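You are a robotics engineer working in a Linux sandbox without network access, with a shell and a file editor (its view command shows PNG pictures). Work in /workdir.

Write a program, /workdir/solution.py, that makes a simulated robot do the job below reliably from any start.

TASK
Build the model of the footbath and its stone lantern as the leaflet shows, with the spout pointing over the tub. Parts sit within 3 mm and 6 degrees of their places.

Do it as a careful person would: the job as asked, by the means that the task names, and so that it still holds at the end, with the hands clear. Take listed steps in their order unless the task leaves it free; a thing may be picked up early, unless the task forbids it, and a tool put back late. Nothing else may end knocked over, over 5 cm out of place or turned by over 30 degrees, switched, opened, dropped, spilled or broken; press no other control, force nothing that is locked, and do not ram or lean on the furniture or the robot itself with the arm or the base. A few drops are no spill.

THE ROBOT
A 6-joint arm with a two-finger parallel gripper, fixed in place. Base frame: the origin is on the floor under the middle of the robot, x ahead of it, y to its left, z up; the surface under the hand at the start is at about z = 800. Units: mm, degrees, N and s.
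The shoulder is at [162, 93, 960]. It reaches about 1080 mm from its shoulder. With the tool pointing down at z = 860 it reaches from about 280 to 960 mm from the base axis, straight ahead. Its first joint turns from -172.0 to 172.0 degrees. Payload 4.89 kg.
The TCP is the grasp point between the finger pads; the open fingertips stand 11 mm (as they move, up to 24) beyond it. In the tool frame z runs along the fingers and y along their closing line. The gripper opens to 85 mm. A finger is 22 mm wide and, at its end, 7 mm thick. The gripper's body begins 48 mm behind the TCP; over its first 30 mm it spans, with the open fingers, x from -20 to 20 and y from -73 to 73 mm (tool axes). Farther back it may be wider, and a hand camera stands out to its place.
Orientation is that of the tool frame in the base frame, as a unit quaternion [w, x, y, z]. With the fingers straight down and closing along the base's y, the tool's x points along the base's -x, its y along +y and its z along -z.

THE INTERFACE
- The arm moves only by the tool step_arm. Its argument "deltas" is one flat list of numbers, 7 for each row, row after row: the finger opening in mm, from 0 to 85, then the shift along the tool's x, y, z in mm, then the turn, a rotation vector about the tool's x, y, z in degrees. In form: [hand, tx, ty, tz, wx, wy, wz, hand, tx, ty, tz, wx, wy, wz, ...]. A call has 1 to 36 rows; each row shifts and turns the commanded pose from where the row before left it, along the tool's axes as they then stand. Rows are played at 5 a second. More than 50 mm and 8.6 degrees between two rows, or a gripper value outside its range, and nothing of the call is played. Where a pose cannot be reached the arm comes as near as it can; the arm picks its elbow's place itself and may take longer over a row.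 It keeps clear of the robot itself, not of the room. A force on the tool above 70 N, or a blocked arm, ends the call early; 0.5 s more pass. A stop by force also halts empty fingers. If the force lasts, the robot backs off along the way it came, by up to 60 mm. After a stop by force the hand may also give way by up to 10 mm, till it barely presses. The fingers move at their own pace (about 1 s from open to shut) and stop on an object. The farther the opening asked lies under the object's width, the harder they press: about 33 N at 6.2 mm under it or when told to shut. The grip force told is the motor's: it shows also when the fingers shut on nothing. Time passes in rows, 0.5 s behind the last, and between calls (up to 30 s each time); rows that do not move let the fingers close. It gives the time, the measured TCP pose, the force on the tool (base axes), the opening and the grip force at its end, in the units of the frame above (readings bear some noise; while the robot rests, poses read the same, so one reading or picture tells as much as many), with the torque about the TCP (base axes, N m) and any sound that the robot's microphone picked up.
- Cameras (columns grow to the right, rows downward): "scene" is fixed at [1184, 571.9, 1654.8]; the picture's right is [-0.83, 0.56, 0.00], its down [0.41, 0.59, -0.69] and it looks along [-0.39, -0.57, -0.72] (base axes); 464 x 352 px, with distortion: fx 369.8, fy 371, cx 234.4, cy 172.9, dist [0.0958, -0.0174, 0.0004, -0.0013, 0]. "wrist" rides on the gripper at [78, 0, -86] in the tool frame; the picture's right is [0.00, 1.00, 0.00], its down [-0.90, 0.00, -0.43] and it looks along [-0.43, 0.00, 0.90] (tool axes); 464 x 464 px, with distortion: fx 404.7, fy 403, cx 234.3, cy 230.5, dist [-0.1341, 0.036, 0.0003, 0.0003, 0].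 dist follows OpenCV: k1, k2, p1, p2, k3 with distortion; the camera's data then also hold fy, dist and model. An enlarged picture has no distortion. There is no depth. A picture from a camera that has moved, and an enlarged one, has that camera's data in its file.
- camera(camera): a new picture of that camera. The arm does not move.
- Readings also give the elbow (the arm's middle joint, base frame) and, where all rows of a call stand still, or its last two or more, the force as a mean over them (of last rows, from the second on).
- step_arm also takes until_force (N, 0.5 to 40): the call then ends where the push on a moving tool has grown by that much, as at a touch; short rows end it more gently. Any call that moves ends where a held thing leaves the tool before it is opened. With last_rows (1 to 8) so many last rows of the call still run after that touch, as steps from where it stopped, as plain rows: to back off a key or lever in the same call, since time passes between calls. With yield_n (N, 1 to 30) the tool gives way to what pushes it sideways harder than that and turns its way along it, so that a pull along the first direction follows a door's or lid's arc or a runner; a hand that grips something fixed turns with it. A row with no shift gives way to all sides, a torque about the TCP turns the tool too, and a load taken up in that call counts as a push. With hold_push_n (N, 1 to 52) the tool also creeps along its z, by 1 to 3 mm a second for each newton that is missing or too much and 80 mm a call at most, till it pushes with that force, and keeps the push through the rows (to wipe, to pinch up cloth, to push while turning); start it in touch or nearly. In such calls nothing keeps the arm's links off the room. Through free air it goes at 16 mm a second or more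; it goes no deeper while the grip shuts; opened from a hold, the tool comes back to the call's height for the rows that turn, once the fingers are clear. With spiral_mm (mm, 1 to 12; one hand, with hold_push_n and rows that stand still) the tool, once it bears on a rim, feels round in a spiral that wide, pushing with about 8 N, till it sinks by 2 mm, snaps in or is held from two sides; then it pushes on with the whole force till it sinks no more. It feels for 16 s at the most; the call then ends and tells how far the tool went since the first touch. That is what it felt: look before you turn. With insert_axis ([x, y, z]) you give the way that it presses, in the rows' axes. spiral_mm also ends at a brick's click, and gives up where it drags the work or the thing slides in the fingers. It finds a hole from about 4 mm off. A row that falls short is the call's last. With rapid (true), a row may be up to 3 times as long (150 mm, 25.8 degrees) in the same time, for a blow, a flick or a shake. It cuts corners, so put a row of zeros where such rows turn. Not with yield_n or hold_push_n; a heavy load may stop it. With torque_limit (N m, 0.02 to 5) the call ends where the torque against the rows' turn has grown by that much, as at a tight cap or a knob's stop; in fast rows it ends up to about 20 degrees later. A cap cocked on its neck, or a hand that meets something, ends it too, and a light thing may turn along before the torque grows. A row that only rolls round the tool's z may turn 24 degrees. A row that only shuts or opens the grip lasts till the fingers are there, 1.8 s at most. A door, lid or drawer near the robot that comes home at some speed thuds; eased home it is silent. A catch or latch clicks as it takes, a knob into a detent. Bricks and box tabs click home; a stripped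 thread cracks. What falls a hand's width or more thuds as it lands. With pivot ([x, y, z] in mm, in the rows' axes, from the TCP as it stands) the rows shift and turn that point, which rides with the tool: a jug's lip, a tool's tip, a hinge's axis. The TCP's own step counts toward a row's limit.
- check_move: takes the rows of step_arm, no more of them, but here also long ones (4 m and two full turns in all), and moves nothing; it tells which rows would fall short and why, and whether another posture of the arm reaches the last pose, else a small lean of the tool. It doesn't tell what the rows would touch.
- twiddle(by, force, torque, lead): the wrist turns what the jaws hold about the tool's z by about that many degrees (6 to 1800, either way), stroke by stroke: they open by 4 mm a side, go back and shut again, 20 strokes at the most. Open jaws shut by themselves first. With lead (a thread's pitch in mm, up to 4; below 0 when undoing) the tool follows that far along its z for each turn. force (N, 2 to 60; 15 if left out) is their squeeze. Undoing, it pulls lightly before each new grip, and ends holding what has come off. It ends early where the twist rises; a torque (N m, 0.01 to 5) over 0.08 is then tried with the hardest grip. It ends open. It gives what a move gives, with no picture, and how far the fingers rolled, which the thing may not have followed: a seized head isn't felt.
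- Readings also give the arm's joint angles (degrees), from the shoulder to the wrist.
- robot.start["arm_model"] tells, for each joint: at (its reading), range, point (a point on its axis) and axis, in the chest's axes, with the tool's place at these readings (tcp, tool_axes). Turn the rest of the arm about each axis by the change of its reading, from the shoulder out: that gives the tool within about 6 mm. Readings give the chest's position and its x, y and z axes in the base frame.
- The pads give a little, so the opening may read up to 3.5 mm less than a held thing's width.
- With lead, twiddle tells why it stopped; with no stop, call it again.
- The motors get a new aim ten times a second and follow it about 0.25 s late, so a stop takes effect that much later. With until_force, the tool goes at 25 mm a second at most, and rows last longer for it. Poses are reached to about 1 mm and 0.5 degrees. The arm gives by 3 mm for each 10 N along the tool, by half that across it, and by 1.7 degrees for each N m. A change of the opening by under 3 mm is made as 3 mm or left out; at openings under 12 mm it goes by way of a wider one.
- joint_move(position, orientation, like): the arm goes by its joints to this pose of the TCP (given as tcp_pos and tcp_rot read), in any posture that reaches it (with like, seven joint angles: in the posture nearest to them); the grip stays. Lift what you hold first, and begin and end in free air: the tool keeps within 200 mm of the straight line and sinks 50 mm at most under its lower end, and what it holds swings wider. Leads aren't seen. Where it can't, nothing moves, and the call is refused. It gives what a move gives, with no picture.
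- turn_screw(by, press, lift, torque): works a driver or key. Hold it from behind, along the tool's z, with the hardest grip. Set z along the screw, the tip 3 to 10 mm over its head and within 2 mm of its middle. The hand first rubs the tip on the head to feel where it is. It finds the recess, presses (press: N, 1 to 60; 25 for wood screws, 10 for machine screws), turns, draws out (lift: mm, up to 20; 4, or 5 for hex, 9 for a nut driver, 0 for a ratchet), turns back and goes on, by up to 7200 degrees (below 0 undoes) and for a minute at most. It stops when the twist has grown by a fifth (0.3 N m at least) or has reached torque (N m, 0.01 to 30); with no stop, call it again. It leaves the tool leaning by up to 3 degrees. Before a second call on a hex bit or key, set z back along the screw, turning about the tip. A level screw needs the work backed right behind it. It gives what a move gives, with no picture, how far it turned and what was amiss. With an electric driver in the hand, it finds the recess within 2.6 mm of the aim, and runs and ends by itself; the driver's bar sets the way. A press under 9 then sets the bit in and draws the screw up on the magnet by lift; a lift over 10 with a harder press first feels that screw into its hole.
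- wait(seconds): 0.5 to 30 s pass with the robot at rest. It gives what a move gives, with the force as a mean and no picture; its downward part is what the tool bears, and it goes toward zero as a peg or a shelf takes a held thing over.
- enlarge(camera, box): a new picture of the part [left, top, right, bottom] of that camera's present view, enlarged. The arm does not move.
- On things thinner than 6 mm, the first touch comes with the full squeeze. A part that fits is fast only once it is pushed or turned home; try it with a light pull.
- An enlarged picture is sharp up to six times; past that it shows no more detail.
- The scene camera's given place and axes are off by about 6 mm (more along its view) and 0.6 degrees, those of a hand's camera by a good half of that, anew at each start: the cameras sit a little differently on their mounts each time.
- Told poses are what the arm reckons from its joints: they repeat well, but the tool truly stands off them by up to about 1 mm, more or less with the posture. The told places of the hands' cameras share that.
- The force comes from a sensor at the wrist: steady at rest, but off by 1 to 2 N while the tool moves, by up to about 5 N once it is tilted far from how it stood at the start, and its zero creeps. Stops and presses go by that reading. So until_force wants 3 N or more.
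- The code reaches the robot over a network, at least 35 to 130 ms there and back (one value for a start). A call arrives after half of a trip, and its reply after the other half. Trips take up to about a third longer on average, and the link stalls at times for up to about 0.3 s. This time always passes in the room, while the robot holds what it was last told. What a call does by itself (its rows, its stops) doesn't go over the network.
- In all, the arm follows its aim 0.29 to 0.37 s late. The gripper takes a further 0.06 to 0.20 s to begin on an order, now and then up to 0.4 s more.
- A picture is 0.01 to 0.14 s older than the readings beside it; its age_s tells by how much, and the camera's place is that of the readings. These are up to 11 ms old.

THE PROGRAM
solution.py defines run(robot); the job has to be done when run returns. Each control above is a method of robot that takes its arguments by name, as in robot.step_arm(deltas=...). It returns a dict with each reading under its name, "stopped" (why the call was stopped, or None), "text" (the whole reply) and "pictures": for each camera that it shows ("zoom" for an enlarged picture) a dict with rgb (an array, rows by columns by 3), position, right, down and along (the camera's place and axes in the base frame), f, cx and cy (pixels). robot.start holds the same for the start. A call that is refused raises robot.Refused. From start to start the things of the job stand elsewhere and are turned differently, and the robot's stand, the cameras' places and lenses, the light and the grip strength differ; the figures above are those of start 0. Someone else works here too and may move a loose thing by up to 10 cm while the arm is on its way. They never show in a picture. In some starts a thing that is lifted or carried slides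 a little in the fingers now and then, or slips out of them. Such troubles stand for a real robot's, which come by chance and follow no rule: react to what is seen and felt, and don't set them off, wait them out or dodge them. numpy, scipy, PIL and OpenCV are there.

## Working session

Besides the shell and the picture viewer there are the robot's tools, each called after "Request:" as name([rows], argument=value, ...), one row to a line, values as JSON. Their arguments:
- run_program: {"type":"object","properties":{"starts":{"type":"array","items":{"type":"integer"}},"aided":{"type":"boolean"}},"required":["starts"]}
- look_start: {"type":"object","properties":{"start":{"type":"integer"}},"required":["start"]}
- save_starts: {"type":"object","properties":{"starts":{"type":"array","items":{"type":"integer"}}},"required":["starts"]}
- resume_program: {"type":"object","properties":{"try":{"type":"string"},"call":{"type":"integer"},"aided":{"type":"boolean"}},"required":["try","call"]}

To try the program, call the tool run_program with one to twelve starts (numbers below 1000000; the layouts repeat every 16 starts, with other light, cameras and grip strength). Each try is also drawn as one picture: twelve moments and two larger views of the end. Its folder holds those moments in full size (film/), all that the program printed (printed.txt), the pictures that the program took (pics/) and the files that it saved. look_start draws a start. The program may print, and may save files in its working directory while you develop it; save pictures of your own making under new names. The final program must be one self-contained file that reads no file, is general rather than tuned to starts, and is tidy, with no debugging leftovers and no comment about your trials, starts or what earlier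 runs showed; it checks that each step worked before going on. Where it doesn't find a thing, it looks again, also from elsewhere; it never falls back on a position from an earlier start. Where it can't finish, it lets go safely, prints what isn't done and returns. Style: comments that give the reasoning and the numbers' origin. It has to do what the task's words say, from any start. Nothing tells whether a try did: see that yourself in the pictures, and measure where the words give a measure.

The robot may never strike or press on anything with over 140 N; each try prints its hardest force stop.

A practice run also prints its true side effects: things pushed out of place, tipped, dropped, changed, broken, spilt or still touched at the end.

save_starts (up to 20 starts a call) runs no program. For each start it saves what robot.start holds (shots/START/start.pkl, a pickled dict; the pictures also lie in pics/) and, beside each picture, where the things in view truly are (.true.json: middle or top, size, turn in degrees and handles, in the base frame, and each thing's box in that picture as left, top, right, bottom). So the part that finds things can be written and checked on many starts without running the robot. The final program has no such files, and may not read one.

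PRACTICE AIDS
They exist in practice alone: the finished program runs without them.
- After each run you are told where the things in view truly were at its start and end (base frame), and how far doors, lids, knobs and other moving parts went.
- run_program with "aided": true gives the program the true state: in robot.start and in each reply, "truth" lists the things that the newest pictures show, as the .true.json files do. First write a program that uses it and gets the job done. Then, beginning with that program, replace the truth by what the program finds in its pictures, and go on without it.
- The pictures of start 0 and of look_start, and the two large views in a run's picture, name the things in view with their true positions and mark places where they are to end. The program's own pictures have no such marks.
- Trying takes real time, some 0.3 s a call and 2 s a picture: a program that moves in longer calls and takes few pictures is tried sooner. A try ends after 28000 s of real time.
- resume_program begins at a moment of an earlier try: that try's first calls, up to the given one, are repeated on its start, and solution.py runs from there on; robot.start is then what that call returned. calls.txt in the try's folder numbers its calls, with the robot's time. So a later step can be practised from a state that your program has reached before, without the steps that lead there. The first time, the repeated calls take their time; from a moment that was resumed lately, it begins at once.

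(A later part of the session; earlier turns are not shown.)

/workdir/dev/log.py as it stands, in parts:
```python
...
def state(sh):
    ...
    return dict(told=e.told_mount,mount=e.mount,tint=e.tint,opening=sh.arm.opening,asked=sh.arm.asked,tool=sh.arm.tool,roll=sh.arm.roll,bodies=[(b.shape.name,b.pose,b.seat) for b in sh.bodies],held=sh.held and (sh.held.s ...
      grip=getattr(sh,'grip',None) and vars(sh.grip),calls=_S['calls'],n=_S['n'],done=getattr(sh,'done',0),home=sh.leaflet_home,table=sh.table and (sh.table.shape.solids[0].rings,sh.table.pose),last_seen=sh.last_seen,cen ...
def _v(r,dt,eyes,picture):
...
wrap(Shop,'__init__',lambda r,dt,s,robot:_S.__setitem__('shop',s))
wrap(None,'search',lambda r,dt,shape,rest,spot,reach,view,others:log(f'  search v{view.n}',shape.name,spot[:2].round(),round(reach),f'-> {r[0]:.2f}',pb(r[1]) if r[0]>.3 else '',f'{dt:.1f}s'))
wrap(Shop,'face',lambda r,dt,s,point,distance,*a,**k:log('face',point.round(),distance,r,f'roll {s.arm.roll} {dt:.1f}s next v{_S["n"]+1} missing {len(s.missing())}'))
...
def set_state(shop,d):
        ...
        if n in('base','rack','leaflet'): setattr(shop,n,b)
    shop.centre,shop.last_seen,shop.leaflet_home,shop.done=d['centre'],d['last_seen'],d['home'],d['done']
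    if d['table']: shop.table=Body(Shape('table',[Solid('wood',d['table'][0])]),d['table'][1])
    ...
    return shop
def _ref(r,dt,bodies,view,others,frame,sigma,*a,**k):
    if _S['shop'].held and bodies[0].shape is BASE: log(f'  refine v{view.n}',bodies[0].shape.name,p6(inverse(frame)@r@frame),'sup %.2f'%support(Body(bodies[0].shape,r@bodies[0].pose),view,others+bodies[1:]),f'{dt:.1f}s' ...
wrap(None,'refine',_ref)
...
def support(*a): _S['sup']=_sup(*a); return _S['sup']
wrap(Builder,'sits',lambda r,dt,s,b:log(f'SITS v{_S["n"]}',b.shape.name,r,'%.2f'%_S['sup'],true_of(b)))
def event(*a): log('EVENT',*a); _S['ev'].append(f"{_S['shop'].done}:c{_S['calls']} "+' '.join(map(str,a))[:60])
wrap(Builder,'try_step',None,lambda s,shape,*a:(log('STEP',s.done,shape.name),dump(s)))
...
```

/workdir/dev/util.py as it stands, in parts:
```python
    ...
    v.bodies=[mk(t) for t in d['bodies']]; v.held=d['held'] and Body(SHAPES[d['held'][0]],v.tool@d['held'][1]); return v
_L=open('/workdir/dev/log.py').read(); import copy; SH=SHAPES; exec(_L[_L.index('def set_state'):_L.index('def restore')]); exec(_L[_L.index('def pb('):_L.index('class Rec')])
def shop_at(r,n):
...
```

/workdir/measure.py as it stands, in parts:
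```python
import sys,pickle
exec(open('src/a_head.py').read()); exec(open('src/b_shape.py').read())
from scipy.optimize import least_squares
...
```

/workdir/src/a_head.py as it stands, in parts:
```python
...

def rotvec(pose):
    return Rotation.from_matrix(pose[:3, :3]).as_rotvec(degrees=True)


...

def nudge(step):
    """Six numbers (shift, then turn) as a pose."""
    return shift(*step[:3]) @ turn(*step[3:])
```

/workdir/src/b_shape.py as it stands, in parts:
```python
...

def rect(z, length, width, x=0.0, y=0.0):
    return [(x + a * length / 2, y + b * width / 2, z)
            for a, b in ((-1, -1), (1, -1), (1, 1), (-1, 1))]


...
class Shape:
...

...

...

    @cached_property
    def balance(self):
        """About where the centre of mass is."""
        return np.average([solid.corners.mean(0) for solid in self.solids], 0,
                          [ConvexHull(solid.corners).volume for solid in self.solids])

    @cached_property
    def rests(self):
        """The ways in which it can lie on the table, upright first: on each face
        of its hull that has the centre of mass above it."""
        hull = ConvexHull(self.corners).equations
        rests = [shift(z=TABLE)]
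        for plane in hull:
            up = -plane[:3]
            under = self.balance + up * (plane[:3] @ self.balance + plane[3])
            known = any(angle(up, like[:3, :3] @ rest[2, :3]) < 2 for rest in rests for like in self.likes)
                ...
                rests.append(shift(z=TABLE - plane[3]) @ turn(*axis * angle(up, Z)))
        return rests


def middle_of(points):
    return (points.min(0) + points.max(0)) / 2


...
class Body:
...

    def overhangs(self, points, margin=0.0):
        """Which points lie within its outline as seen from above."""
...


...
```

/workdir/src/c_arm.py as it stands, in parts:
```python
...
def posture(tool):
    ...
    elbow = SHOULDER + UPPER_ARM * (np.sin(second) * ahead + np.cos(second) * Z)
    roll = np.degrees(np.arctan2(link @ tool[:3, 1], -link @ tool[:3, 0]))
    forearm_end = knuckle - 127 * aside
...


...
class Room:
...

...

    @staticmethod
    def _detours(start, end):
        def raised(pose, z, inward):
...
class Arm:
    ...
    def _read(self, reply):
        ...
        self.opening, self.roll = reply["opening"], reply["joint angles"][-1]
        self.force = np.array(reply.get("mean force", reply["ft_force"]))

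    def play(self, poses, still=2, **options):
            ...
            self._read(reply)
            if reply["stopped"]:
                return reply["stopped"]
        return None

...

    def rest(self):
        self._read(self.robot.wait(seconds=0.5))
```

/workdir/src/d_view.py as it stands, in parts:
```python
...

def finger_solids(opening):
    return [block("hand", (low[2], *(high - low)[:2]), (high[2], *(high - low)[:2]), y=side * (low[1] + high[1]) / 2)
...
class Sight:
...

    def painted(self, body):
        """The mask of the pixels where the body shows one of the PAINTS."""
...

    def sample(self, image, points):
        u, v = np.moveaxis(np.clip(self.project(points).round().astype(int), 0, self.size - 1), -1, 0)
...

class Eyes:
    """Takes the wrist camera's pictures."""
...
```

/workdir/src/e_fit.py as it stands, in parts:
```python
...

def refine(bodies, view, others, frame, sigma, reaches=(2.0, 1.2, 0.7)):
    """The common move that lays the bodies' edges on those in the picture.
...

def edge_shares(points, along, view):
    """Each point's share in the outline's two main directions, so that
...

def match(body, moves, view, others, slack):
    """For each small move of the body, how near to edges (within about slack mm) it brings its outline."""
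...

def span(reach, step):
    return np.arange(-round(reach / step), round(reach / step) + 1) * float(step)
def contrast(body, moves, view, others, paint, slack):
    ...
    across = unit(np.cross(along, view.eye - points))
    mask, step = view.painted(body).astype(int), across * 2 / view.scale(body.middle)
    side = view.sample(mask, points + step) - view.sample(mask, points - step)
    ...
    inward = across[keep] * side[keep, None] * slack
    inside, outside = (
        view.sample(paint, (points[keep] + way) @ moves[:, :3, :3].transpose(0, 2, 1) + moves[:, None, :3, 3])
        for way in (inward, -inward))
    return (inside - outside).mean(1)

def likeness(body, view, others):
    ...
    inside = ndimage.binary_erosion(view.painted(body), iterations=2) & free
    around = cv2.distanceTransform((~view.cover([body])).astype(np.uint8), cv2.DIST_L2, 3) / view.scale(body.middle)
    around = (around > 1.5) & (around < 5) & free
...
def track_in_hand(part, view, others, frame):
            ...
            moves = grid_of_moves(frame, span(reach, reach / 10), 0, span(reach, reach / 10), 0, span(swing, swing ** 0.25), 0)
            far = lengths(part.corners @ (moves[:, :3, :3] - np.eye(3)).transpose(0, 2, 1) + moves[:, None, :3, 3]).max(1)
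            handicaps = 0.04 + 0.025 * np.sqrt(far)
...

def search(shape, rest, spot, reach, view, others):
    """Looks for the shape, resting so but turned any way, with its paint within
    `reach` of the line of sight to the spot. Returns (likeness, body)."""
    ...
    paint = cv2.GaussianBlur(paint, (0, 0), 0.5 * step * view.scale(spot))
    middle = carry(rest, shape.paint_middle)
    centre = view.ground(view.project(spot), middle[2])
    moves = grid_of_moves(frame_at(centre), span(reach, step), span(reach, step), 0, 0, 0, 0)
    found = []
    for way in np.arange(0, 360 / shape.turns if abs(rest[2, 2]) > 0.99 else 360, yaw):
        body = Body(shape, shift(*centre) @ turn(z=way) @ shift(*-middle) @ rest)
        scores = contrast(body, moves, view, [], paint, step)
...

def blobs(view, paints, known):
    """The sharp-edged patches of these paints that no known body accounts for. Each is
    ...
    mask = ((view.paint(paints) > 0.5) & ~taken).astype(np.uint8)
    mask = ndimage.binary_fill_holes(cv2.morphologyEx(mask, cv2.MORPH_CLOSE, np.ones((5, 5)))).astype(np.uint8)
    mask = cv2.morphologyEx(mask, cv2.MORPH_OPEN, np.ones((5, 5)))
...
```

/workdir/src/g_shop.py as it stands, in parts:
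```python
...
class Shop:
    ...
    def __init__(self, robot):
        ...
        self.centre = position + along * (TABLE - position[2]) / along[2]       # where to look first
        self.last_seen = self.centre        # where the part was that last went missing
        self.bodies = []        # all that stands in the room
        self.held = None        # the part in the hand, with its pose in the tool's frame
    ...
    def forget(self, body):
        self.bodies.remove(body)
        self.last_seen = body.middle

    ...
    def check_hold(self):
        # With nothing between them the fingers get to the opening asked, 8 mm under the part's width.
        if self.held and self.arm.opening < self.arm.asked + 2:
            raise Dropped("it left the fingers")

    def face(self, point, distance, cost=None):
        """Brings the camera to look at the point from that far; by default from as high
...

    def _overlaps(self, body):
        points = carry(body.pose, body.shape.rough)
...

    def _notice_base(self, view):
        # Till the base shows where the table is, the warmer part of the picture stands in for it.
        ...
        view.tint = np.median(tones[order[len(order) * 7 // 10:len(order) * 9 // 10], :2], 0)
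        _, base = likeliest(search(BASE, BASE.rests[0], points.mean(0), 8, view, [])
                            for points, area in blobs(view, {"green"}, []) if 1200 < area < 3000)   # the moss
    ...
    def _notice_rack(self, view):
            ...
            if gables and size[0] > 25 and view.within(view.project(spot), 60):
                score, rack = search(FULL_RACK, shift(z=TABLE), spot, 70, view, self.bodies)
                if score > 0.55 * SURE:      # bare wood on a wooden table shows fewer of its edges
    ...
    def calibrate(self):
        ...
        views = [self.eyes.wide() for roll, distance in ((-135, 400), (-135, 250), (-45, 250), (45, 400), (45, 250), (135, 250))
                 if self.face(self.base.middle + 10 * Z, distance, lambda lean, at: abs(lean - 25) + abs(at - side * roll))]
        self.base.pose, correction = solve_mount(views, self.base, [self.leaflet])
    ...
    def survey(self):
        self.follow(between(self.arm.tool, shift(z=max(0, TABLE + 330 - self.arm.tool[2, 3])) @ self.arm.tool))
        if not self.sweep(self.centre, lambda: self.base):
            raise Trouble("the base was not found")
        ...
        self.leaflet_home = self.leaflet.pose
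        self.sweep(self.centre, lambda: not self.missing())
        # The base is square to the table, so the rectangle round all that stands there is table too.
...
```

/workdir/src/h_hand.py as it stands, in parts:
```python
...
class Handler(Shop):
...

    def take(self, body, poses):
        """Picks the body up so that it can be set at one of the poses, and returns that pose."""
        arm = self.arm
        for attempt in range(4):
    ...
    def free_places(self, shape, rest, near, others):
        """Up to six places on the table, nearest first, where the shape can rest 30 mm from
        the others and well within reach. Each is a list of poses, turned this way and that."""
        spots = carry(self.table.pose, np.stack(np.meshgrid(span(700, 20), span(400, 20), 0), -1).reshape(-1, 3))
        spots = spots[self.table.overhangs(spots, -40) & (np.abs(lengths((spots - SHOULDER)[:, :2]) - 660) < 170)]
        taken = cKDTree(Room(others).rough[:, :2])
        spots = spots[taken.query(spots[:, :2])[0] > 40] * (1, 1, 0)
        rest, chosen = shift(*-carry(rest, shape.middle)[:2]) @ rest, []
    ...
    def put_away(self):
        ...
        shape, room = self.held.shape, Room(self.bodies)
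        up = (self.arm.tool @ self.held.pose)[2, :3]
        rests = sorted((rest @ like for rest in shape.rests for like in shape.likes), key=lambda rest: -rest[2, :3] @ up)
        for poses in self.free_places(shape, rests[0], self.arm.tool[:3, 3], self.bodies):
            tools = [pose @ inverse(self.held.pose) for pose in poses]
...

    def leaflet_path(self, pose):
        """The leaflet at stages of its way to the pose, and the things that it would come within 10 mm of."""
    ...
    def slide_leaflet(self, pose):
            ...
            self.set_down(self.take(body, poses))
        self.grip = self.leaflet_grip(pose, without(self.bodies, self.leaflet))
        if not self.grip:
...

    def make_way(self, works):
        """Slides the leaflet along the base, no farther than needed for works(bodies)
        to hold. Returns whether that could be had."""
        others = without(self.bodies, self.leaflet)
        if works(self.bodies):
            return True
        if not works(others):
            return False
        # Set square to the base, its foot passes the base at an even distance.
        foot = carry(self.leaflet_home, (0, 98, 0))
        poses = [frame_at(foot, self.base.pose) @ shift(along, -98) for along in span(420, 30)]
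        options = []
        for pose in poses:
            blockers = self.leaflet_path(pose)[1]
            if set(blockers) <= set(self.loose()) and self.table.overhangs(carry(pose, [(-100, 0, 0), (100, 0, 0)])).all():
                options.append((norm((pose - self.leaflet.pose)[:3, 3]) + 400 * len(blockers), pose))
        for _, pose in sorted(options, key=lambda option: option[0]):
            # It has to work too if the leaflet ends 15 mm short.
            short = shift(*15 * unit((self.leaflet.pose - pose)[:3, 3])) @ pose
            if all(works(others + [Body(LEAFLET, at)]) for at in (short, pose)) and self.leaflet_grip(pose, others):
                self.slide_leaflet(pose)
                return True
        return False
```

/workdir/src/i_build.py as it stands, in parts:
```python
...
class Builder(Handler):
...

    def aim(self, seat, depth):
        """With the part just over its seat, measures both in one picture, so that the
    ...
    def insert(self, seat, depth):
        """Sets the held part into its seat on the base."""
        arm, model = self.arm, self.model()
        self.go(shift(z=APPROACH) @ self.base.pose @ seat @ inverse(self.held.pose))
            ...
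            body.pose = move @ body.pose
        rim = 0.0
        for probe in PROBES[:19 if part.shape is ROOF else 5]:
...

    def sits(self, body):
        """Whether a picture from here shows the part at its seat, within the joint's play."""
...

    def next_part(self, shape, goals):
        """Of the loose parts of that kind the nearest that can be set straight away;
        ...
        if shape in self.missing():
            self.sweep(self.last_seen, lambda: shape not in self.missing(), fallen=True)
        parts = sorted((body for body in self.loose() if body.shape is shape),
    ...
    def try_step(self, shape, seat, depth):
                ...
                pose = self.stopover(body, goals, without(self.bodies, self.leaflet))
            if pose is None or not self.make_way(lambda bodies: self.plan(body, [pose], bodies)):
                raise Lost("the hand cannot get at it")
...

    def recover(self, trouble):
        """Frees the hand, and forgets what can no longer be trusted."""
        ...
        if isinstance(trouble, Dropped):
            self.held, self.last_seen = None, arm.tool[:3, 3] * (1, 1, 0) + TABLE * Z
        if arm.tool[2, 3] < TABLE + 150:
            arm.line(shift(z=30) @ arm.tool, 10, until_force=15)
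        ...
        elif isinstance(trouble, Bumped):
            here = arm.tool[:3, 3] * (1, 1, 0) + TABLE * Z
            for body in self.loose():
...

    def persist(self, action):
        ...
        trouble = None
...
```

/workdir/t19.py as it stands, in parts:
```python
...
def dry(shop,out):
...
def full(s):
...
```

```bash
cd /workdir && cp -r src old/src_026 && cat > e1.py <<'E'
from ed import *
import re
# --- mast and falling short
sub('src/c_arm.py','''    roll = np.degrees(np.arctan2(link''','''    if (elbow + 138 * aside)[0] < -105:     # by check_move, the upper arm meets the robot's mast at x = -145
        return None
    roll = np.degrees(np.arctan2(link''')
sub('src/c_arm.py','''            if reply["stopped"]:
                return reply["stopped"]
''','''            if reply["stopped"] or "out of reach" in reply["text"]:
                return reply["stopped"] or "out of reach"
''')
cut('src/c_arm.py','''
    def rest(self):''',None,'')
# --- multi-view refine
cut('src/e_fit.py','def refine(','def edge_shares','''def refine(bodies, views, others, frame, sigma, reaches=(2.0, 1.2, 0.7)):
    """The common move that lays the bodies' edges on those in the pictures.
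    sigma gives the expected error along and about the frame's axes."""
    move, gone, sigma = np.eye(4), np.zeros(6), np.array(sigma, float)
    for reach in reaches:
        moved, readings = [Body(body.shape, move @ body.pose) for body in bodies], []
        for view in views:
            outlines = [view.outline(body, without(moved, body) + others) for body in moved]
            points, along, sure = map(np.concatenate, zip(*outlines))
            if len(points) >= 8:
                across, offsets, strengths = view.edges_across(points, along, reach)
                # Neighbouring points err alike, so a picture counts as 30 readings of 0.1 mm and 0.3 pixels.
                scale = view.scale(points)
                worth = np.where(sure, 1.0, 0.5) * min(0.5, 30 / len(points)) / (0.1 ** 2 + (0.3 / scale) ** 2)
                readings.append((motion_rows(points, across, move @ frame), offsets, strengths, worth, scale))
        if readings:
            *columns, scale = map(np.concatenate, zip(*readings))
            step = solve_edges(*columns, max(reach, 1.5 / scale.mean()), sigma, gone)
            move, gone = move @ frame @ nudge(step) @ inverse(frame), gone + step
    return move


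''')
for f in ('e_fit','g_shop','i_build'):
    s=open(f'src/{f}.py').read()
    s=re.sub(r'refine\((\[\w+\]|model|self\.model\(\)), (view|self\.eyes\.wide\(\)),',r'refine(\1, [\2],',s)
    open(f'src/{f}.py','w').write(s)
sub('dev/log.py','''def _ref(r,dt,bodies,view,others,frame,sigma,*a,**k):
''','''def _ref(r,dt,bodies,views,others,frame,sigma,*a,**k):
    view=views[0]
''')
sub('src/a_head.py','''def rotvec(pose):''','''def carry_each(poses, points):
    return points @ poses[:, :3, :3].transpose(0, 2, 1) + poses[:, None, :3, 3]


def rotvec(pose):''')
sub('src/a_head.py','''def nudge(step):
    """Six numbers (shift, then turn) as a pose."""
    return shift(*step[:3]) @ turn(*step[3:])
''','''def nudge(steps):
    """Six numbers (shift, then turn) as a pose, or rows of six as poses."""
    poses = np.tile(np.eye(4), (*steps.shape[:-1], 1, 1))
    poses[..., :3, 3] = steps[..., :3]
    poses[..., :3, :3] = Rotation.from_rotvec(steps[..., 3:], degrees=True).as_matrix()
    return poses
''')
cut('src/e_fit.py','def match(','def span(','''def edge_nearness(points, along, moves, view, distances, slack):
    """For each move and each point of an edge, whether it comes to lie within about
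    slack mm of an edge of the same direction in the picture, from 0 to 1."""
    moved = carry_each(moves, points)
    pixels = view.project(moved)
    tangent = view.project(carry_each(moves, points + along)) - pixels
    direction = np.round(np.arctan2(tangent[..., 1], tangent[..., 0]) * 8 / np.pi).astype(int) % 8
    u, v = np.moveaxis(np.clip(pixels.round().astype(int), 0, view.size - 1), -1, 0)
    distance = distances[direction, v, u] / max(1.5, slack * view.scale(moved.mean((0, 1))))
    return view.within(pixels) / (1 + distance ** 2)


def match(body, moves, view, others, slack):
    """For each small move of the body, how near to edges it brings its outline."""
    points, along, sure = view.outline(body, others)
    every = sure.sum() // 130 + 1
    points, along = points[sure][::every], along[sure][::every]
    if len(points) < 8:
        return np.zeros(len(moves))
    return edge_nearness(points, along, moves, view, view.edge_distances, slack) @ edge_shares(points, along, view).mean(1)


def grid_of_moves(frame, *ranges):
    """All moves made of these shifts along and turns about the frame's axes."""
    return frame @ nudge(np.stack(np.meshgrid(*ranges), -1).reshape(-1, 6).astype(float)) @ inverse(frame)


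''')
sub('src/e_fit.py','''    inside, outside = (
        view.sample(paint, (points[keep] + way) @ moves[:, :3, :3].transpose(0, 2, 1) + moves[:, None, :3, 3])
        for way in (inward, -inward))
''','''    inside, outside = (view.sample(paint, carry_each(moves, points[keep] + way)) for way in (inward, -inward))
''')
sub('src/e_fit.py','lengths(part.corners @ (moves[:, :3, :3] - np.eye(3)).transpose(0, 2, 1) + moves[:, None, :3, 3]).max(1)','lengths(carry_each(moves, part.corners) - part.corners).max(1)')
s=open('src/e_fit.py').read().replace('view.painted(body)','view.painted([body])'); open('src/e_fit.py','w').write(s)
cut('src/d_view.py','    def painted(self, body):','    def sample(','''    def painted(self, bodies, paints=tuple(PAINTS)):
        """The mask of the pixels where the bodies show one of these paints."""
        mask = np.zeros(self.size[::-1], np.uint8)
        for body in sorted(bodies, key=lambda body: body.middle[2]):
            eye = carry(inverse(body.pose), self.eye)
            for solid in sorted(body.shape.solids, key=lambda solid: -norm(solid.corners.mean(0) - eye)):
                for paint, corners, normal in [(solid.paint, *face) for face in solid.faces] + solid.marks:
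                    if normal @ (eye - corners[0]) > 0:
                        pixels = self.project(carry(body.pose, corners)).round().astype(np.int32)
                        cv2.fillConvexPoly(mask, pixels, int(paint in paints))
        return mask > 0

    def traced(self, bodies):
        """The mask of the pixels on and beside the bodies' visible edges."""
        mask = np.zeros(self.size[::-1], np.uint8)
        for body in bodies:
            points, along, _ = self.outline(body, without(bodies, body))
            reach = 0.5 * (2 * body.shape.radius) ** 0.35       # half the spacing of its edge points
            strokes = self.project(np.stack([points - reach * along, points + reach * along], 1))
            cv2.polylines(mask, list(strokes.round().astype(np.int32)), False, 1, 5)
        return mask > 0

''')
cut('src/d_view.py','''    @cached_property
    def edge_distances''','class Eyes','''    @cached_property
    def edges(self):
        """A mask of the edges for each of 8 directions."""
        level = 1.5 + 0.03 * self.smooth.mean(2, keepdims=True)
        dx, dy = (cv2.Sobel(self.smooth, cv2.CV_32F, k, 1 - k) * (12.5 / level) for k in (1, 0))
        edges = cv2.Canny(dx.astype(np.int16), dy.astype(np.int16), 45, 90, L2gradient=True) > 0
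        twice = np.arctan2(-2 * (dx * dy).sum(2), (dy * dy - dx * dx).sum(2))
        return np.array([edges & (np.cos(twice - k * np.pi / 4) > 0.72) for k in range(8)])

    @cached_property
    def edge_distances(self):
        return np.array([distance_from(mask) for mask in self.edges])


''')
sub('src/d_view.py','def finger_solids(','''def distance_from(mask):
    """How many pixels each pixel is from the mask."""
    return cv2.distanceTransform((~mask).astype(np.uint8), cv2.DIST_L2, 3).clip(0, 99)


def finger_solids(''')
sub('src/e_fit.py','cv2.distanceTransform((~view.cover([body])).astype(np.uint8), cv2.DIST_L2, 3)','distance_from(view.cover([body]))')
cut('src/e_fit.py','def blobs(','    mask = ndimage.binary_fill_holes','''def stray_paint(view, paints, known):
    """The patches of these paints that lie clear of the known bodies."""
    return blobs(view, (view.paint(paints) > 0.5) & (distance_from(view.cover(known, fingers=True)) >= 5))


def blobs(view, mask):
    """The mask's sharp-edged patches. Each is given by its border, taken as 12 mm
    over the table, and its area in mm2."""
    mask = mask.astype(np.uint8)
''')
s=open('src/g_shop.py').read().replace('blobs(view,','stray_paint(view,'); open('src/g_shop.py','w').write(s)
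sub('src/b_shape.py','''

def rect(''','''GREYS = {"slate", "stone", "white", "plate"}        # shade turns one of these into another


def rect(''')
open('src/ea_locate.py','w').write('''

# ------------------------------------------- finding a part that lies any way

class Clues:
    """What a picture shows of a missing part, beyond what the known bodies account for."""

    def __init__(self, shape, view, known):
        self.shape, self.view = shape, view
        grey = shape.paints & GREYS
        blind = distance_from(view.cover([body for body in known if body.shape is LEAFLET], fingers=True)) < 5
        alike = distance_from(view.painted(known, shape.paints | (grey and GREYS) | {"hole"})) < 4
        covered = view.cover([body for body in known if body.shape in KIT])
        edges = view.edges & ~view.traced(known) & ~blind
        self.distances = np.array([distance_from(mask) for mask in edges])
        # A pixel speaks for the part (1) or against it (-1); neither where it could be hidden or look like another.
        self.votes = np.where(view.paint(shape.paints) > 0.5, 1.0, covered - 1.0) * ~alike * ~blind
        if grey:        # on the grey base only its edges give it away
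            outlined = ndimage.binary_closing(self.distances.min(0) < 2, iterations=5)
            self.votes[outlined & view.painted(known, {"plate"}) & ~blind] = 0.6
        self.soft = cv2.GaussianBlur(self.votes, (0, 0), 2)
        self.soft[[0, -1]] = self.soft[:, [0, -1]] = 0

    def score(self, poses, slack):
        """How well the part at each pose would explain the paint and the edges."""
        every = len(self.shape.edge_points[0]) // 110 + 1
        points, along, *normals = (column[::every] for column in self.shape.edge_points[:4])
        eyes = np.einsum("pi,pij->pj", self.view.eye - poses[:, :3, 3], poses[:, :3, :3])
        first, second = (eyes @ normal.T > (points * normal).sum(1) for normal in normals)
        shown = (first != second) | first & (normals[0] == normals[1]).all(1)
        near = edge_nearness(points, along, poses, self.view, self.distances, slack)
        return ((near * shown).sum(1) / (shown.sum(1) + 1)
                + self.view.sample(self.soft, carry_each(poses, self.shape.paint_points)).mean(1))


def guess_poses(shape, spot, clues, random):
    """Many poses that put the shape where the pictures agree that something is:
    half of them turned any way, half resting on the table or as high as the base."""
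    cells = np.stack(np.meshgrid(span(100, 4), span(100, 4), np.arange(3, 170, 4)), -1).reshape(-1, 3) + (*spot[:2], TABLE)
    votes = sum(clue.view.sample(clue.soft, cells) for clue in clues) - lengths((cells - spot)[:, :2]) / 150
    cells = cells[votes >= votes.max() - 0.3 * abs(votes.max())]
    count = 5000
    rests = nudge(random.uniform(0, 360, (count, 1)) * (0, 0, 0, 0, 0, 1)) @ random.choice(shape.rests, count)
    rests[:, 2, 3] += DECK * random.integers(2, size=count)
    tumbled = nudge(np.hstack([np.zeros((count, 3)), Rotation.random(count, random).as_rotvec(degrees=True)]))
    poses = np.vstack([tumbled, rests])
    # Where it shows whole its middle is the cells' middle; else any of its points may be in any cell.
    share = random.uniform(0, 1, (2 * count, 1))
    own = shape.paint_middle + share * (random.choice(shape.paint_points, 2 * count) - shape.paint_middle)
    seen = cells.mean(0) + share * (random.choice(cells, 2 * count) - cells.mean(0))
    origins = seen - np.einsum("pij,pj->pi", poses[:, :3, :3], own)
    poses[:, :2, 3], poses[:count, 2, 3] = origins[:, :2], origins[:count, 2]
    return poses


def backing(body, views, others):
    """The body's support in several pictures, each counting by how much of it it shows."""
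    weights = [view.outline(body, others)[2].sum() for view in views]
    return float(np.dot(weights, [support(body, view, others) for view in views]) / max(sum(weights), 60))


def locate(shape, spot, views, others):
    """Finds the shape near the spot in pictures from several sides. Returns (score, body)."""
    random = np.random.default_rng(0)
    clues = [Clues(shape, view, others) for view in views]

    def score(poses, slack):
        sunk = np.maximum(0, TABLE - 1 - carry_each(poses, shape.corners)[..., 2].min(1))
        return np.mean([clue.score(poses, slack) for clue in clues], 0) - 0.03 * sunk

    poses = guess_poses(shape, spot, clues, random)
    scores = np.concatenate([score(batch, 3.0) for batch in np.split(poses, 10)])
    poses, centre = poses[np.argsort(-scores)[:150]], shift(*shape.middle)
    # Each of the best guesses climbs by random steps, first of 4 mm and at last of 0.7.
    for size in np.geomspace(4, 0.7, 6):
        scores = score(poses, size)
        for _ in range(12):
            steps = random.normal(0, size, (len(poses), 6)) * (random.uniform(size=(len(poses), 6)) < 0.4)
            tried = poses @ centre @ nudge(steps * (1, 1, 1, *np.degrees(1 / shape.girths))) @ inverse(centre)
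            new = score(tried, size)
            poses[new > scores], scores = tried[new > scores], np.maximum(scores, new)
    distinct = []
    for pose in poses[np.argsort(-scores)]:
        if len(distinct) < 8 and all(shape.apart(pose, other) > 5 for other in distinct):
            distinct.append(pose)
    fits = []
    for pose in distinct:
        body = Body(shape, pose)
        body.pose = refine([body], views, others, frame_at(body.middle), (3, 3, 3, 8, 8, 8), (3.0, 2.0, 1.2, 0.8)) @ pose
        paint = np.mean([clue.view.sample(clue.soft, carry(body.pose, shape.paint_points)) for clue in clues])
        fits.append((backing(body, views, others) + min(0.0, paint) - 0.05 * max(0.0, body.depth_in(others) - 1.5), body))
    return likeliest(fits)
''')
sub('src/b_shape.py','''    @cached_property
    def balance''','''    def apart(self, pose, other):
        """How far its corners are from each other at the two poses, like positions counting as one."""
        return lengths(carry_each(pose @ np.array(self.likes), self.corners) - carry(other, self.corners)).max(1).min()

    @cached_property
    def girths(self):
        """How far it reaches from each of its axes."""
        return np.array([lengths(np.cross(self.corners - self.middle, axis)).max() for axis in (X, Y, Z)])

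    @cached_property
    def paint_points(self):
        """About 60 points just under its painted faces."""
        points = [spread(face, 3) * 0.85 + solid.corners.mean(0) * 0.15 for solid in self.solids
                  for face, _ in solid.faces if solid.paint in PAINTS]
        points = np.vstack(points + [spread(corners, 3) for paint, corners, _ in self.marks if paint in PAINTS])
        return np.random.default_rng(0).choice(points, 60, replace=False)

    @cached_property
    def balance''')
sub('src/b_shape.py','''    def overhangs(self''','''    def depth_in(self, others):
        """How far it reaches into the table or any of the others."""
        points = carry(self.pose, self.shape.skin)
        near = [other for other in others if norm(other.middle - self.middle) < other.shape.radius + self.shape.radius]
        return max([TABLE - points[:, 2].min()]
                   + [-other.shape.outside(carry(inverse(other.pose), points)).min() for other in near])

    def overhangs(self''')
# --- shop
cut('src/g_shop.py','    def face(self','    @staticmethod\n    def _explains','''    def face(self, point, distance, lean=0, bearing=0, roll=None):
        """Brings the camera that far from the point to look at it, as nearly as it can from
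        this direction and with the last joint at this roll. Returns whether it found a way."""
        arm, room = self.arm, Room(self.bodies)
        # Till they are found, the hand stays above the leaflet (264 mm high) and the racked posts (102).
        lowest = 290 if not self.leaflet else 130 if not self.rack else 30
        # Pitched by 8 degrees, the camera has the point midway between the fingers and the picture's top.
        behind = DOWN @ shift(z=-distance) @ turn(x=-8) @ inverse(self.eyes.mount)
        wanted, options = carry(turn(z=bearing) @ turn(y=lean), Z), []
        for slant, side, spin in itertools.product((6, 18, 30, 42), range(0, 360, 45), range(0, 360, 20)):
            way = turn(z=side) @ turn(y=slant)
            tool = shift(*point) @ way @ turn(z=spin - side) @ behind
            found = posture(tool)
            if found and hand_height(tool, 85) > lowest:
                effort = 0.12 * abs(found[0] - arm.roll) + 0.3 * angle(tool[:3, 2], -Z)
                options.append((angle(way[:3, 2], wanted) + (effort if roll is None else abs(found[0] - roll)), tool))
        blinds = [body for body in self.bodies if norm(body.middle - point) > 1]
        tools = (tool for _, tool in sorted(options, key=lambda option: option[0])
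                 if room.free(tool, 85, None, 22) and self.eyes.sight(tool, 85).shows(point[None], blinds)[0])
        for tool in itertools.islice(tools, 3):
            route = self.route(tool)
            if route:
                self.follow(route)
                if arm.asked < 85:
                    arm.fingers(85)
                return True
        return False

    def look_round(self, point):
        """Pictures of the point from four sides."""
        return [self.eyes.wide() for bearing in (45, 135, 225, 315)
                if any(self.face(point, distance, 35, bearing) for distance in (270, 350))]

    def sweep(self, centre, notice, done):
        """Looks over the table, from the centre outward, and hands each picture to `notice` till
        `done`. If that was not enough it looks once more, from nearer and from other places."""
        for distance in (430, 320):
            cells = np.stack(np.meshgrid(span(640, 40), span(640, 40), DECK + 2), -1).reshape(-1, 3) + self.centre
            radius = lengths((cells - SHOULDER)[:, :2])
            cells = cells[(radius > 300) & (radius < 1080) & (lengths(cells - self.centre) < 660)]
            if self.leaflet:
                cells = cells[~self.leaflet.overhangs(cells)]
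            aims, last = cells, centre
            while len(aims) and len(cells) and not done():
                # A picture takes in about 0.4 of its distance round its aim.
                gain = (cdist(aims, cells) < 0.4 * distance) @ np.exp(-lengths(cells - centre) / 250)
                if gain.max() < 0.4:
                    break
                last = aims[(gain / (1 + lengths(aims - last) / 1500)).argmax()]
                aims = aims[lengths(aims - last) > 90]
                if self.face(last, distance):
                    view = self.eyes.wide()
                    notice(view)
                    steep = lengths((cells - view.eye)[:, :2]) < 0.75 * distance
                    cells = cells[~(steep & view.shows(cells, self.bodies, 60))]
        return done()

    def seek(self, shape):
        """Looks for a part that has fallen or been moved, outward from where it was last
        known and then in the model from its sides. Returns whether it was found."""
        examined = []

        def found():
            return shape not in self.missing()

        def notice(view):
            patches = blobs(view, Clues(shape, view, self.bodies).votes > 0.5)
            for points, _ in sorted(patches, key=lambda patch: -patch[1]):
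                spot, size = extent(points)
                if (not found() and size[1] < 2.5 * shape.radius + 40 and self.table.overhangs(spot[None], 120)[0]
                        and all(norm(spot - other) > 30 for other in examined)):
                    examined.append(spot)
                    # It lies on the first thing that the line of sight meets.
                    ray = np.array([view.ground(view.project(spot), z) for z in TABLE + np.arange(170, 0, -8)])
                    self.examine(shape, ray[np.r_[view.hidden(ray[1:], self.bodies), True].argmax()])

        self.sweep(self.last_seen, notice, found)
        if not found():
            self.examine(shape, self.base.middle + 25 * Z)
        return found()

    def examine(self, shape, spot):
        views = self.look_round(spot)
        score, body = locate(shape, spot, views, self.bodies) if len(views) > 1 else (0, None)
        if score > SURE:
            self.bodies.append(body)

    def notice_parts(self, view):
        """Adds what the picture shows of the rack and of the upright parts not found yet."""
        if not self.rack:
            self._notice_rack(view)
        fingers = distance_from(view.cover([], fingers=True)) < 10
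        for paints in ({"red"}, {"brown"}, {"water"}, {"green"}, {"slate", "stone", "yellow"}, {"white"}):
            for points, _ in stray_paint(view, paints, self.bodies):
                spot, size = extent(points)
                whole = view.within(view.project(points)).all() and not view.sample(fingers, points).any()
                if not whole or not 280 < norm((spot - SHOULDER)[:2]) < 1150:
                    continue
                guesses = []
                for shape in dict.fromkeys(self.missing()):
                    plan = extent(shape.painted)[1]
                    # Seen from aside, a thing looks longer by up to its height.
                    fits = (0.6 * plan < size).all() and (size < 1.3 * plan + np.ptp(shape.painted[:, 2]) + 60).all()
                    if shape.paints & paints and shape not in (POST, GABLE) and fits:
                        guesses.append((shape, spot, 6 + np.abs(size - plan).max() / 2))
                if guesses:
                    close = self.eyes.close(points, 22)
                    score, body = likeliest(search(*guess, close, self.bodies) for guess in guesses)
                    if score > SURE and body.depth_in(self.bodies) < 3 and self._explains(body, points, view):
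                        self.bodies.append(body)

''')
cut('src/g_shop.py','    def _overlaps','    def _notice_base','')
sub('src/g_shop.py','def _notice_base','def notice_base')
sub('src/g_shop.py','search(BASE, BASE.rests[0], ','search(BASE, ')
sub('src/g_shop.py','search(FULL_RACK, shift(z=TABLE), ','search(FULL_RACK, ')
sub('src/g_shop.py','distance, lambda lean, at: abs(lean - 25) + abs(at - side * roll))]','distance, roll=side * roll)]')
sub('src/g_shop.py','self.sweep(self.centre, lambda: self.base)','self.sweep(self.centre, self.notice_base, lambda: self.base)')
sub('src/g_shop.py','self.sweep(self.centre, lambda: not self.missing())','self.sweep(self.centre, self.notice_parts, lambda: not self.missing())')
sub('src/e_fit.py','''def search(shape, rest, spot, reach, view, others):
    """Looks for the shape, resting so but turned any way, with its paint within''','''def search(shape, spot, reach, view, others):
    """Looks for the shape, upright on the table but turned any way, with its paint within''')
sub('src/e_fit.py','''    middle = carry(rest, shape.paint_middle)
    centre = view.ground(view.project(spot), middle[2])
''','''    centre = view.ground(view.project(spot), TABLE + shape.paint_middle[2])
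''')
sub('src/e_fit.py','360 / shape.turns if abs(rest[2, 2]) > 0.99 else 360, yaw','360 / shape.turns, yaw')
sub('src/e_fit.py','shift(*-middle) @ rest)','shift(*-shape.paint_middle))')
sub('dev/log.py','shape,rest,spot,reach,view,others','shape,spot,reach,view,others')
E
python3 e1.py && python3 build.py log
```

```text
built 2051 lines
```

```bash
cd /workdir && cat > e2.py <<'E'
from ed import *
sub('src/g_shop.py','''        """Brings the camera that far from the point to look at it, as nearly as it can from
        this direction and with the last joint at this roll. Returns whether it found a way."""''','''        """Brings the camera that far from the point to look at it, leaning about so much: toward
        the bearing, or else any way but with the last joint at `roll`. Returns whether it could."""''')
sub('src/g_shop.py','''                options.append((angle(way[:3, 2], wanted) + (effort if roll is None else abs(found[0] - roll)), tool))
''','''                cost = angle(way[:3, 2], wanted) + effort if roll is None else abs(slant - lean) + abs(found[0] - roll)
                options.append((cost, tool))
''')
sub('src/g_shop.py','distance, roll=side * roll)]','distance, 25, roll=side * roll)]')
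sub('src/g_shop.py','''        self.last_seen = self.centre        # where the part was that last went missing
''','''        self.last_seen = {}     # for each kind of part, where one last went missing
''')
sub('src/g_shop.py','self.last_seen = body.middle','self.last_seen[body.shape] = body.middle')
sub('src/g_shop.py','self.sweep(self.last_seen, notice, found)','self.sweep(self.last_seen.get(shape, self.centre), notice, found)')
sub('src/g_shop.py','np.exp(-lengths(cells - centre) / 250)','np.exp(-lengths((cells - centre)[:, :2]) / 250)')
# handler
sub('src/h_hand.py','''    def take(self, body, poses):''','''    def review(self):
        """Looks at every loose part again, and finds those that are no longer where they were."""
        for body in sorted(self.loose(), key=lambda body: heading(body.middle)):
            in_view = self.eyes.sight(self.arm.tool, self.arm.opening).shows(body.corners, [self.leaflet], 40).all()
            if (in_view or self.face(body.middle, 350)) and not self.look_again(body, 7):
                self.forget(body)
        for shape in self.missing():
            self.seek(shape)

    def take(self, body, poses):''')
sub('src/h_hand.py','''        taken = cKDTree(Room(others).rough[:, :2])
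''','''        lane = [Body(LEAFLET, self.leaflet_home @ shift(along)) for along in (-420, 0, 420)]
        taken = cKDTree(Room(others + lane).rough[:, :2])
''')
sub('src/h_hand.py','''        the others and well within reach. Each is a list of poses, turned this way and that."""''','''        the others and the leaflet's lane, well within reach. Each is a list of poses, turned this way and that."""''')
cut('src/h_hand.py','    def leaflet_path(','        self.grip = self.leaflet_grip','''    def leaflet_blockers(self, pose):
        """The things that the leaflet would come within 10 mm of on its way to the pose."""
        stages = [Body(LEAFLET, at) for at in ((self.leaflet.pose + pose) / 2, pose)]

        def in_the_way(body):
            points = carry(body.pose, body.shape.skin)
            # What stands close by the leaflet already may be passed as closely.
            margin = 2 if self.leaflet.overhangs(points, 10).any() else 10
            return any(stage.overhangs(points, margin).any() for stage in stages)

        return list(filter(in_the_way, without(self.bodies, self.leaflet)))

    def move_aside(self, body):
        """Sets a loose part on a free place, or else pushes it to where the hand can take it."""
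        rest = body.shape.nearest_rest(body.pose)
        for poses in self.free_places(body.shape, rest, body.middle, without(self.bodies, body)):
            if self.plan(body, poses):
                return self.set_down(self.take(body, poses))
        return self.shove(body)

    def slide_leaflet(self, pose):
        """Slides the leaflet over the table to the pose, after moving aside the parts in its way."""
        for body in self.leaflet_blockers(pose):
            self.move_aside(body)
        if self.leaflet_blockers(pose):
            raise Trouble("the leaflet's way is not free")
''')
cut('src/h_hand.py','    def make_way(',None,'''    def make_way(self, works):
        """Slides the leaflet along the base, no farther than needed for works(bodies)
        to hold. Returns whether that could be had."""
        others = without(self.bodies, self.leaflet)

        def works_at(pose, error):
            return works(others + [Body(LEAFLET, pose @ shift(*corner)) for corner in rect(0, 4 * error, 2 * error)])

        if works_at(self.leaflet.pose, 2):
            return True
        if not works(others):
            return False
        # Set square to the base, its foot passes the base at an even distance.
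        foot = carry(self.leaflet_home, (0, 98, 0))
        options = []
        for pose in (frame_at(foot, self.base.pose) @ shift(along, -98) for along in span(450, 30)):
            blockers = self.leaflet_blockers(pose)
            if set(blockers) <= set(self.loose()) and self.table.overhangs(carry(pose, [(-70, 0, 0), (70, 0, 0)])).all():
                options.append((norm((pose - self.leaflet.pose)[:3, 3]) + 400 * len(blockers), pose))
        for _, pose in sorted(options, key=lambda option: option[0]):
            # It ends up to 5 mm off its aim, and is measured to about as much.
            if works_at(pose, 9) and self.leaflet_grip(pose, others):
                self.slide_leaflet(pose)
                break
        return bool(works(self.bodies))

    def plan_push(self, body, others):
        """How the shut fingers can push the body straight over the table to where a
        grip on it is clear: the tool's first and last pose, or None."""
        others = without(others, body)
        room, crowded = Room(others), Room(others + [body])
        skin, balance = carry(body.pose, body.shape.skin), carry(body.pose, body.shape.balance)
        ways = [carry(turn(z=heading(SHOULDER - balance) + side), X) for side in sorted(span(165, 30)[1:], key=abs)]
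        sunk = max(1.0, body.depth_in(others))
        for distance in range(30, 200, 30):
            ways = [way for way in ways if self.table.overhangs((balance + distance * way)[None])[0] and all(
                Body(body.shape, shift(*(distance - short) * way) @ body.pose).depth_in(others) <= sunk for short in (0, 10, 20))]
            for way in ways:
                # It has to do if the part ends 20 mm short.
                pushed = Body(body.shape, shift(*(distance - 20) * way) @ body.pose)
                if not self.plan(pushed, [pushed.pose], others):
                    continue
                lane = skin[np.abs((skin - balance) @ np.cross(Z, way)) < 11]
                for lean, z, side, spin in itertools.product((0, 20, 35, 50), (max(lane[:, 2].max() - 12, TABLE + 3), TABLE + 3),
                                                             (0, -45, 45, -90, 90), (0, 180, 90, -90)):
                    rear = ((lane[lane[:, 2] >= z] - balance) @ way).min(initial=0)
                    tool = turn(z=heading(-way) + side) @ turn(y=-lean) @ turn(z=spin) @ DOWN @ shift(z=-fingertip(0))
                    tool = shift(*(balance + (rear - 25) * way)[:2]) @ tool
                    tool = shift(z=z - TABLE - hand_height(tool, 0)) @ tool
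                    end = shift(*(distance + 15) * way) @ tool
                    if (all(crowded.free(shift(z=up) @ tool, 0, None, 2.5, LINK_MARGIN) for up in (0, 15, 30, APPROACH))
                            and all(room.free(pose, 0, None, 2.5, LINK_MARGIN) for pose in between(tool, end, 10))):
                        return tool, end
        return None

    def shove(self, body):
        """Pushes a part that no grip gets at to a better place."""
        found = self.make_way(lambda bodies: self.plan_push(body, bodies)) and self.plan_push(body, self.bodies)
        if not found:
            raise Lost(f"the hand cannot get at the {body.shape.name}")
        self.arm.asked = 0
        self.go(shift(z=APPROACH) @ found[0])
        stopped = self.arm.line(found[0], 10, until_force=5) or self.arm.line(found[1], 10, until_force=15)
        self.forget(body)
        self.arm.line(shift(*8 * unit((found[0] - found[1])[:3, 3]) + APPROACH * Z) @ self.arm.tool, 15)
        if stopped:
            raise Bumped(f"the {body.shape.name} did not slide freely ({stopped})")
        self.seek(body.shape)
''')
sub('src/h_hand.py','''        up = (self.arm.tool @ self.held.pose)[2, :3]
        rests = sorted((rest @ like for rest in shape.rests for like in shape.likes), key=lambda rest: -rest[2, :3] @ up)
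        for poses in self.free_places(shape, rests[0], self.arm.tool[:3, 3], self.bodies):''','''        rest = shape.nearest_rest(self.arm.tool @ self.held.pose)
        for poses in self.free_places(shape, rest, self.arm.tool[:3, 3], self.bodies):''')
sub('src/b_shape.py','''        return rests

''','''        return rests

    def nearest_rest(self, pose):
        return max((rest @ like for rest in self.rests for like in self.likes), key=lambda rest: rest[2, :3] @ pose[2, :3])

''')
# builder
sub('src/i_build.py','''    def aim(self''','''    def track_model(self, view, others):
        """Follows the base, which a part that rubs on it may drag along by a few mm."""
        model, frame = self.model(), frame_at(self.base.middle)
        moves = grid_of_moves(frame, span(6, 1), span(6, 1), 0, 0, 0, span(3, 0.75))
        scores = sum(body.shape.radius * match(body, moves, view, without(model, body) + others, 1.0) for body in model)
        move = moves[scores.argmax()]
        moved = [Body(body.shape, move @ body.pose) for body in model]
        move = refine(moved, [view], others, frame, (1, 1, 0.2, 0.02, 0.02, 0.5)) @ move
        for body in model:
            body.pose = move @ body.pose

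    def aim(self''')
sub('src/i_build.py','arm, model = self.arm, self.model()','arm = self.arm')
cut('src/i_build.py','        move = refine(model, [self.eyes.wide()]','        rim = 0.0','''        self.track_model(self.eyes.wide(), [part])
''')
cut('src/i_build.py','    def sits(','    def next_part','''    def sits(self, body, views):
        """Whether the pictures show the part at its seat, within the joint's play."""
        others = without(self.bodies, body)
        move = refine([body], views, others, frame_at(body.middle), (1, 1, 0.3, 0.7, 0.7, 1.5))
        return backing(Body(body.shape, move @ body.pose), views, others) > SURE

    def confirm(self, body):
        """Checks the part just set, first from where the hand is and if need be from all sides."""
        if self.sits(body, [self.eyes.close(body.corners, 15)]):
            return
        views = self.look_round(body.middle)
        for view in views:
            self.track_model(view, [])
        if not self.sits(body, views):
            self.forget(body)
            raise Trouble("it is not seen in its place")

''')
sub('src/i_build.py','self.sweep(self.last_seen, lambda: shape not in self.missing(), fallen=True)','self.seek(shape)')
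cut('src/i_build.py','            if pose is None or not self.make_way','    def recover','''            if pose is not None and self.make_way(lambda bodies: self.plan(body, [pose], bodies)):
                self.set_down(self.take(body, [pose]))
            else:
                self.shove(body)
            return False
        seat = inverse(self.base.pose) @ self.take(body, goals)
        self.insert(seat, depth)
        body = self.let_go()
        body.pose, body.seat = self.base.pose @ seat, seat
        self.confirm(body)
        return True

''')
sub('src/i_build.py','''            self.held, self.last_seen = None, arm.tool[:3, 3] * (1, 1, 0) + TABLE * Z
''','''            self.last_seen[self.held.shape], self.held = arm.tool[:3, 3], None
''')
cut('src/i_build.py','            here = arm.tool','\n    def persist','''            self.review()
''')
sub('src/g_shop.py','''        if self.held and self.arm.opening < self.arm.asked + 2:''','''        if self.held and (self.arm.lost_hold or self.arm.opening < self.arm.asked + 2):''')
sub('src/c_arm.py','''        self.force = np''','''        self.lost_hold = "left the tool" in (reply.get("stopped") or "")
        self.force = np''')
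sub('dev/log.py','lambda r,dt,s,b:log(f\'SITS','lambda r,dt,s,b,v:log(f\'SITS')
sub('dev/log.py','last_seen=sh.last_seen','last_seen={k.name:v for k,v in sh.last_seen.items()}')
sub('dev/log.py',"d['centre'],d['last_seen'],","d['centre'],({SH[k]:v for k,v in d['last_seen'].items()} if type(d['last_seen']) is dict else {}),")
sub('dev/log.py',"def event(","""wrap(None,'locate',lambda r,dt,shape,spot,views,others:log('LOCATE',shape.name,spot.round(),[v.n for v in views],'%.2f'%r[0],pb(r[1]),r[1] and true_of(r[1]),f'{dt:.1f}s'))
wrap(Handler,'shove',None,lambda s,b:event('shove',pb(b)))
def event(""")
E
python3 e2.py && python3 build.py log; grep -h "left the tool" runs/*/log.txt | cut -c1-260; export OMP_NUM_THREADS=1 OPENBLAS_NUM_THREADS=1; sed -i 's/shop.sits=lambda b:True/shop.confirm=lambda b:True/' t19.py; python3 - <<'E'
from ed import *
sub('t19.py','''    shop.find_leaflet=fl
''','''    shop.find_leaflet=fl
    def shove(b):
        f=shop.make_way(lambda bs:shop.plan_push(b,bs)) and shop.plan_push(b,shop.bodies)
        if not f: raise Lost('no push')
        shop.go(shift(z=50)@f[0]); d=(f[1]-f[0])[:3,3]; out.append(f'shove {pb(b)} {d.round()} lean {angle(f[0][:3,2],-Z):.0f}'); b.pose=shift(*d-15*unit(d))@b.pose; arm.tool=shift(z=50)@f[1]
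    shop.shove=shove
''')
E
(python3 t19.py 0 1 2 3 4 5 6 7 > /tmp/a.txt 2>&1 &) ; timeout 560 python3 t19.py 15 14 13 12 11 10 9 8; cat /tmp/a.txt
```

```text
built 2130 lines
[  61 c63 t87]     step_arm 9 {} -> stopped in row 7: the held thing left the tool tcp [777.7 -81.6 884.3] F [-0.8  0.   0.3] op 29.7 []
[ 191 c152 t226]     step_arm 17 {} -> stopped in row 7: the held thing left the tool tcp [ 615.9 -268.7  930.5] F [-1.   0.3 -0.1] op 61.9 []
[ 143 c113 t188]     step_arm 11 {} -> stopped in row 8: the held thing left the tool tcp [707.2 -61.6 896.4] F [-0.3 -0.1  1. ] op 62.1 []
[ 109 c91 t142]     step_arm 20 {} -> stopped in row 7: the held thing left the tool tcp [ 773.8 -133.2  929.8] F [-0.4  0.9  0.2] op 6.5  
[ 373 c261 t464]     step_arm 14 {} -> stopped in row 4: the held thing left the tool tcp [688.3 223.9 936.8] F [ 0.2  0.6 -0.2] op 8.4  
15 42s shove roof [ 291.  -998.   826.2] yaw -2.0 tilt 0 [-30. 132.   0.] lean 50
14 29s 
13 31s long beam lean 38
12 26s 
11 40s 17:slide 242 | views1 | stone pillar lean 30 | 20:slide 0
10 55s 17:slide 269 | views1 | 17:park stone pillar [ 767.6 -368.6  822.8] yaw 0.0 tilt 0 | 20:slide 0
9 238s 3:slide -350 | 3:park stone hat [ 585.  -510.9  813.5] yaw 0.0 tilt 0 | 3:Trouble("the leaflet's way is not free") | 3:slide -350 | 3:park stone hat [ 585.  -510.9  813.5] yaw 0.0 tilt 0 | 3:Trouble("the leaflet's way is not free") | 3:slide -350 | 3:park stone hat [ 585.  -510.9  813.5] yaw 0.0 tilt 0 | 3:Trouble("the leaflet's way is not free") | 3:slide -350 | 3:park stone hat [ 585.  -510.9  813.5] yaw 0.0 tilt 0 | 3:Trouble("the leaflet's way is not free") | 3:slide -350 | 3:park stone hat [ 585.  -510.9  813.5] yaw 0.0 tilt 0 | 3:Trouble("the leaflet's way is not free") | 3:slide -350 | 
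8 54s 16:slide 392 | 20:slide 0
0 82s 1:slide 363 | shove roof [597.  268.  826.2] yaw -99.0 tilt 0 [-40. -20.   0.] lean 0 | 1:Trouble("the leaflet's way is not free") | 1:slide 363 | shove roof [570.2 254.6 826.2] yaw -99.0 tilt 0 [-40. -20.   0.] lean 0 | 1:Trouble("the leaflet's way is not free") | 1:slide 363 | shove roof [543.3 241.2 826.2] yaw -99.0 tilt 0 [-40. -20.   0.] lean 20 | 1:Trouble("the leaflet's way is not free") | 1:slide 363 | shove roof [516.5 227.8 826.2] yaw -99.0 tilt 0 [-40. -20.   0.] lean 35 | 1:Trouble("the leaflet's way is not free") | 1:slide 363 | shove roof [489.6 214.4 826.2] yaw -99.0 tilt 0 [-40
1 51s 10:slide -93 | 10:park stone pillar [ 602.4 -270.5  822.8] yaw 90.0 tilt 0 | views1 | 19:slide 147 | views1 | 19:park stone hat [ 702.4 -230.5  813.5] yaw 60.0 tilt 0 | 20:slide 0
2 42s 1:slide 299 | 20:slide 0
```

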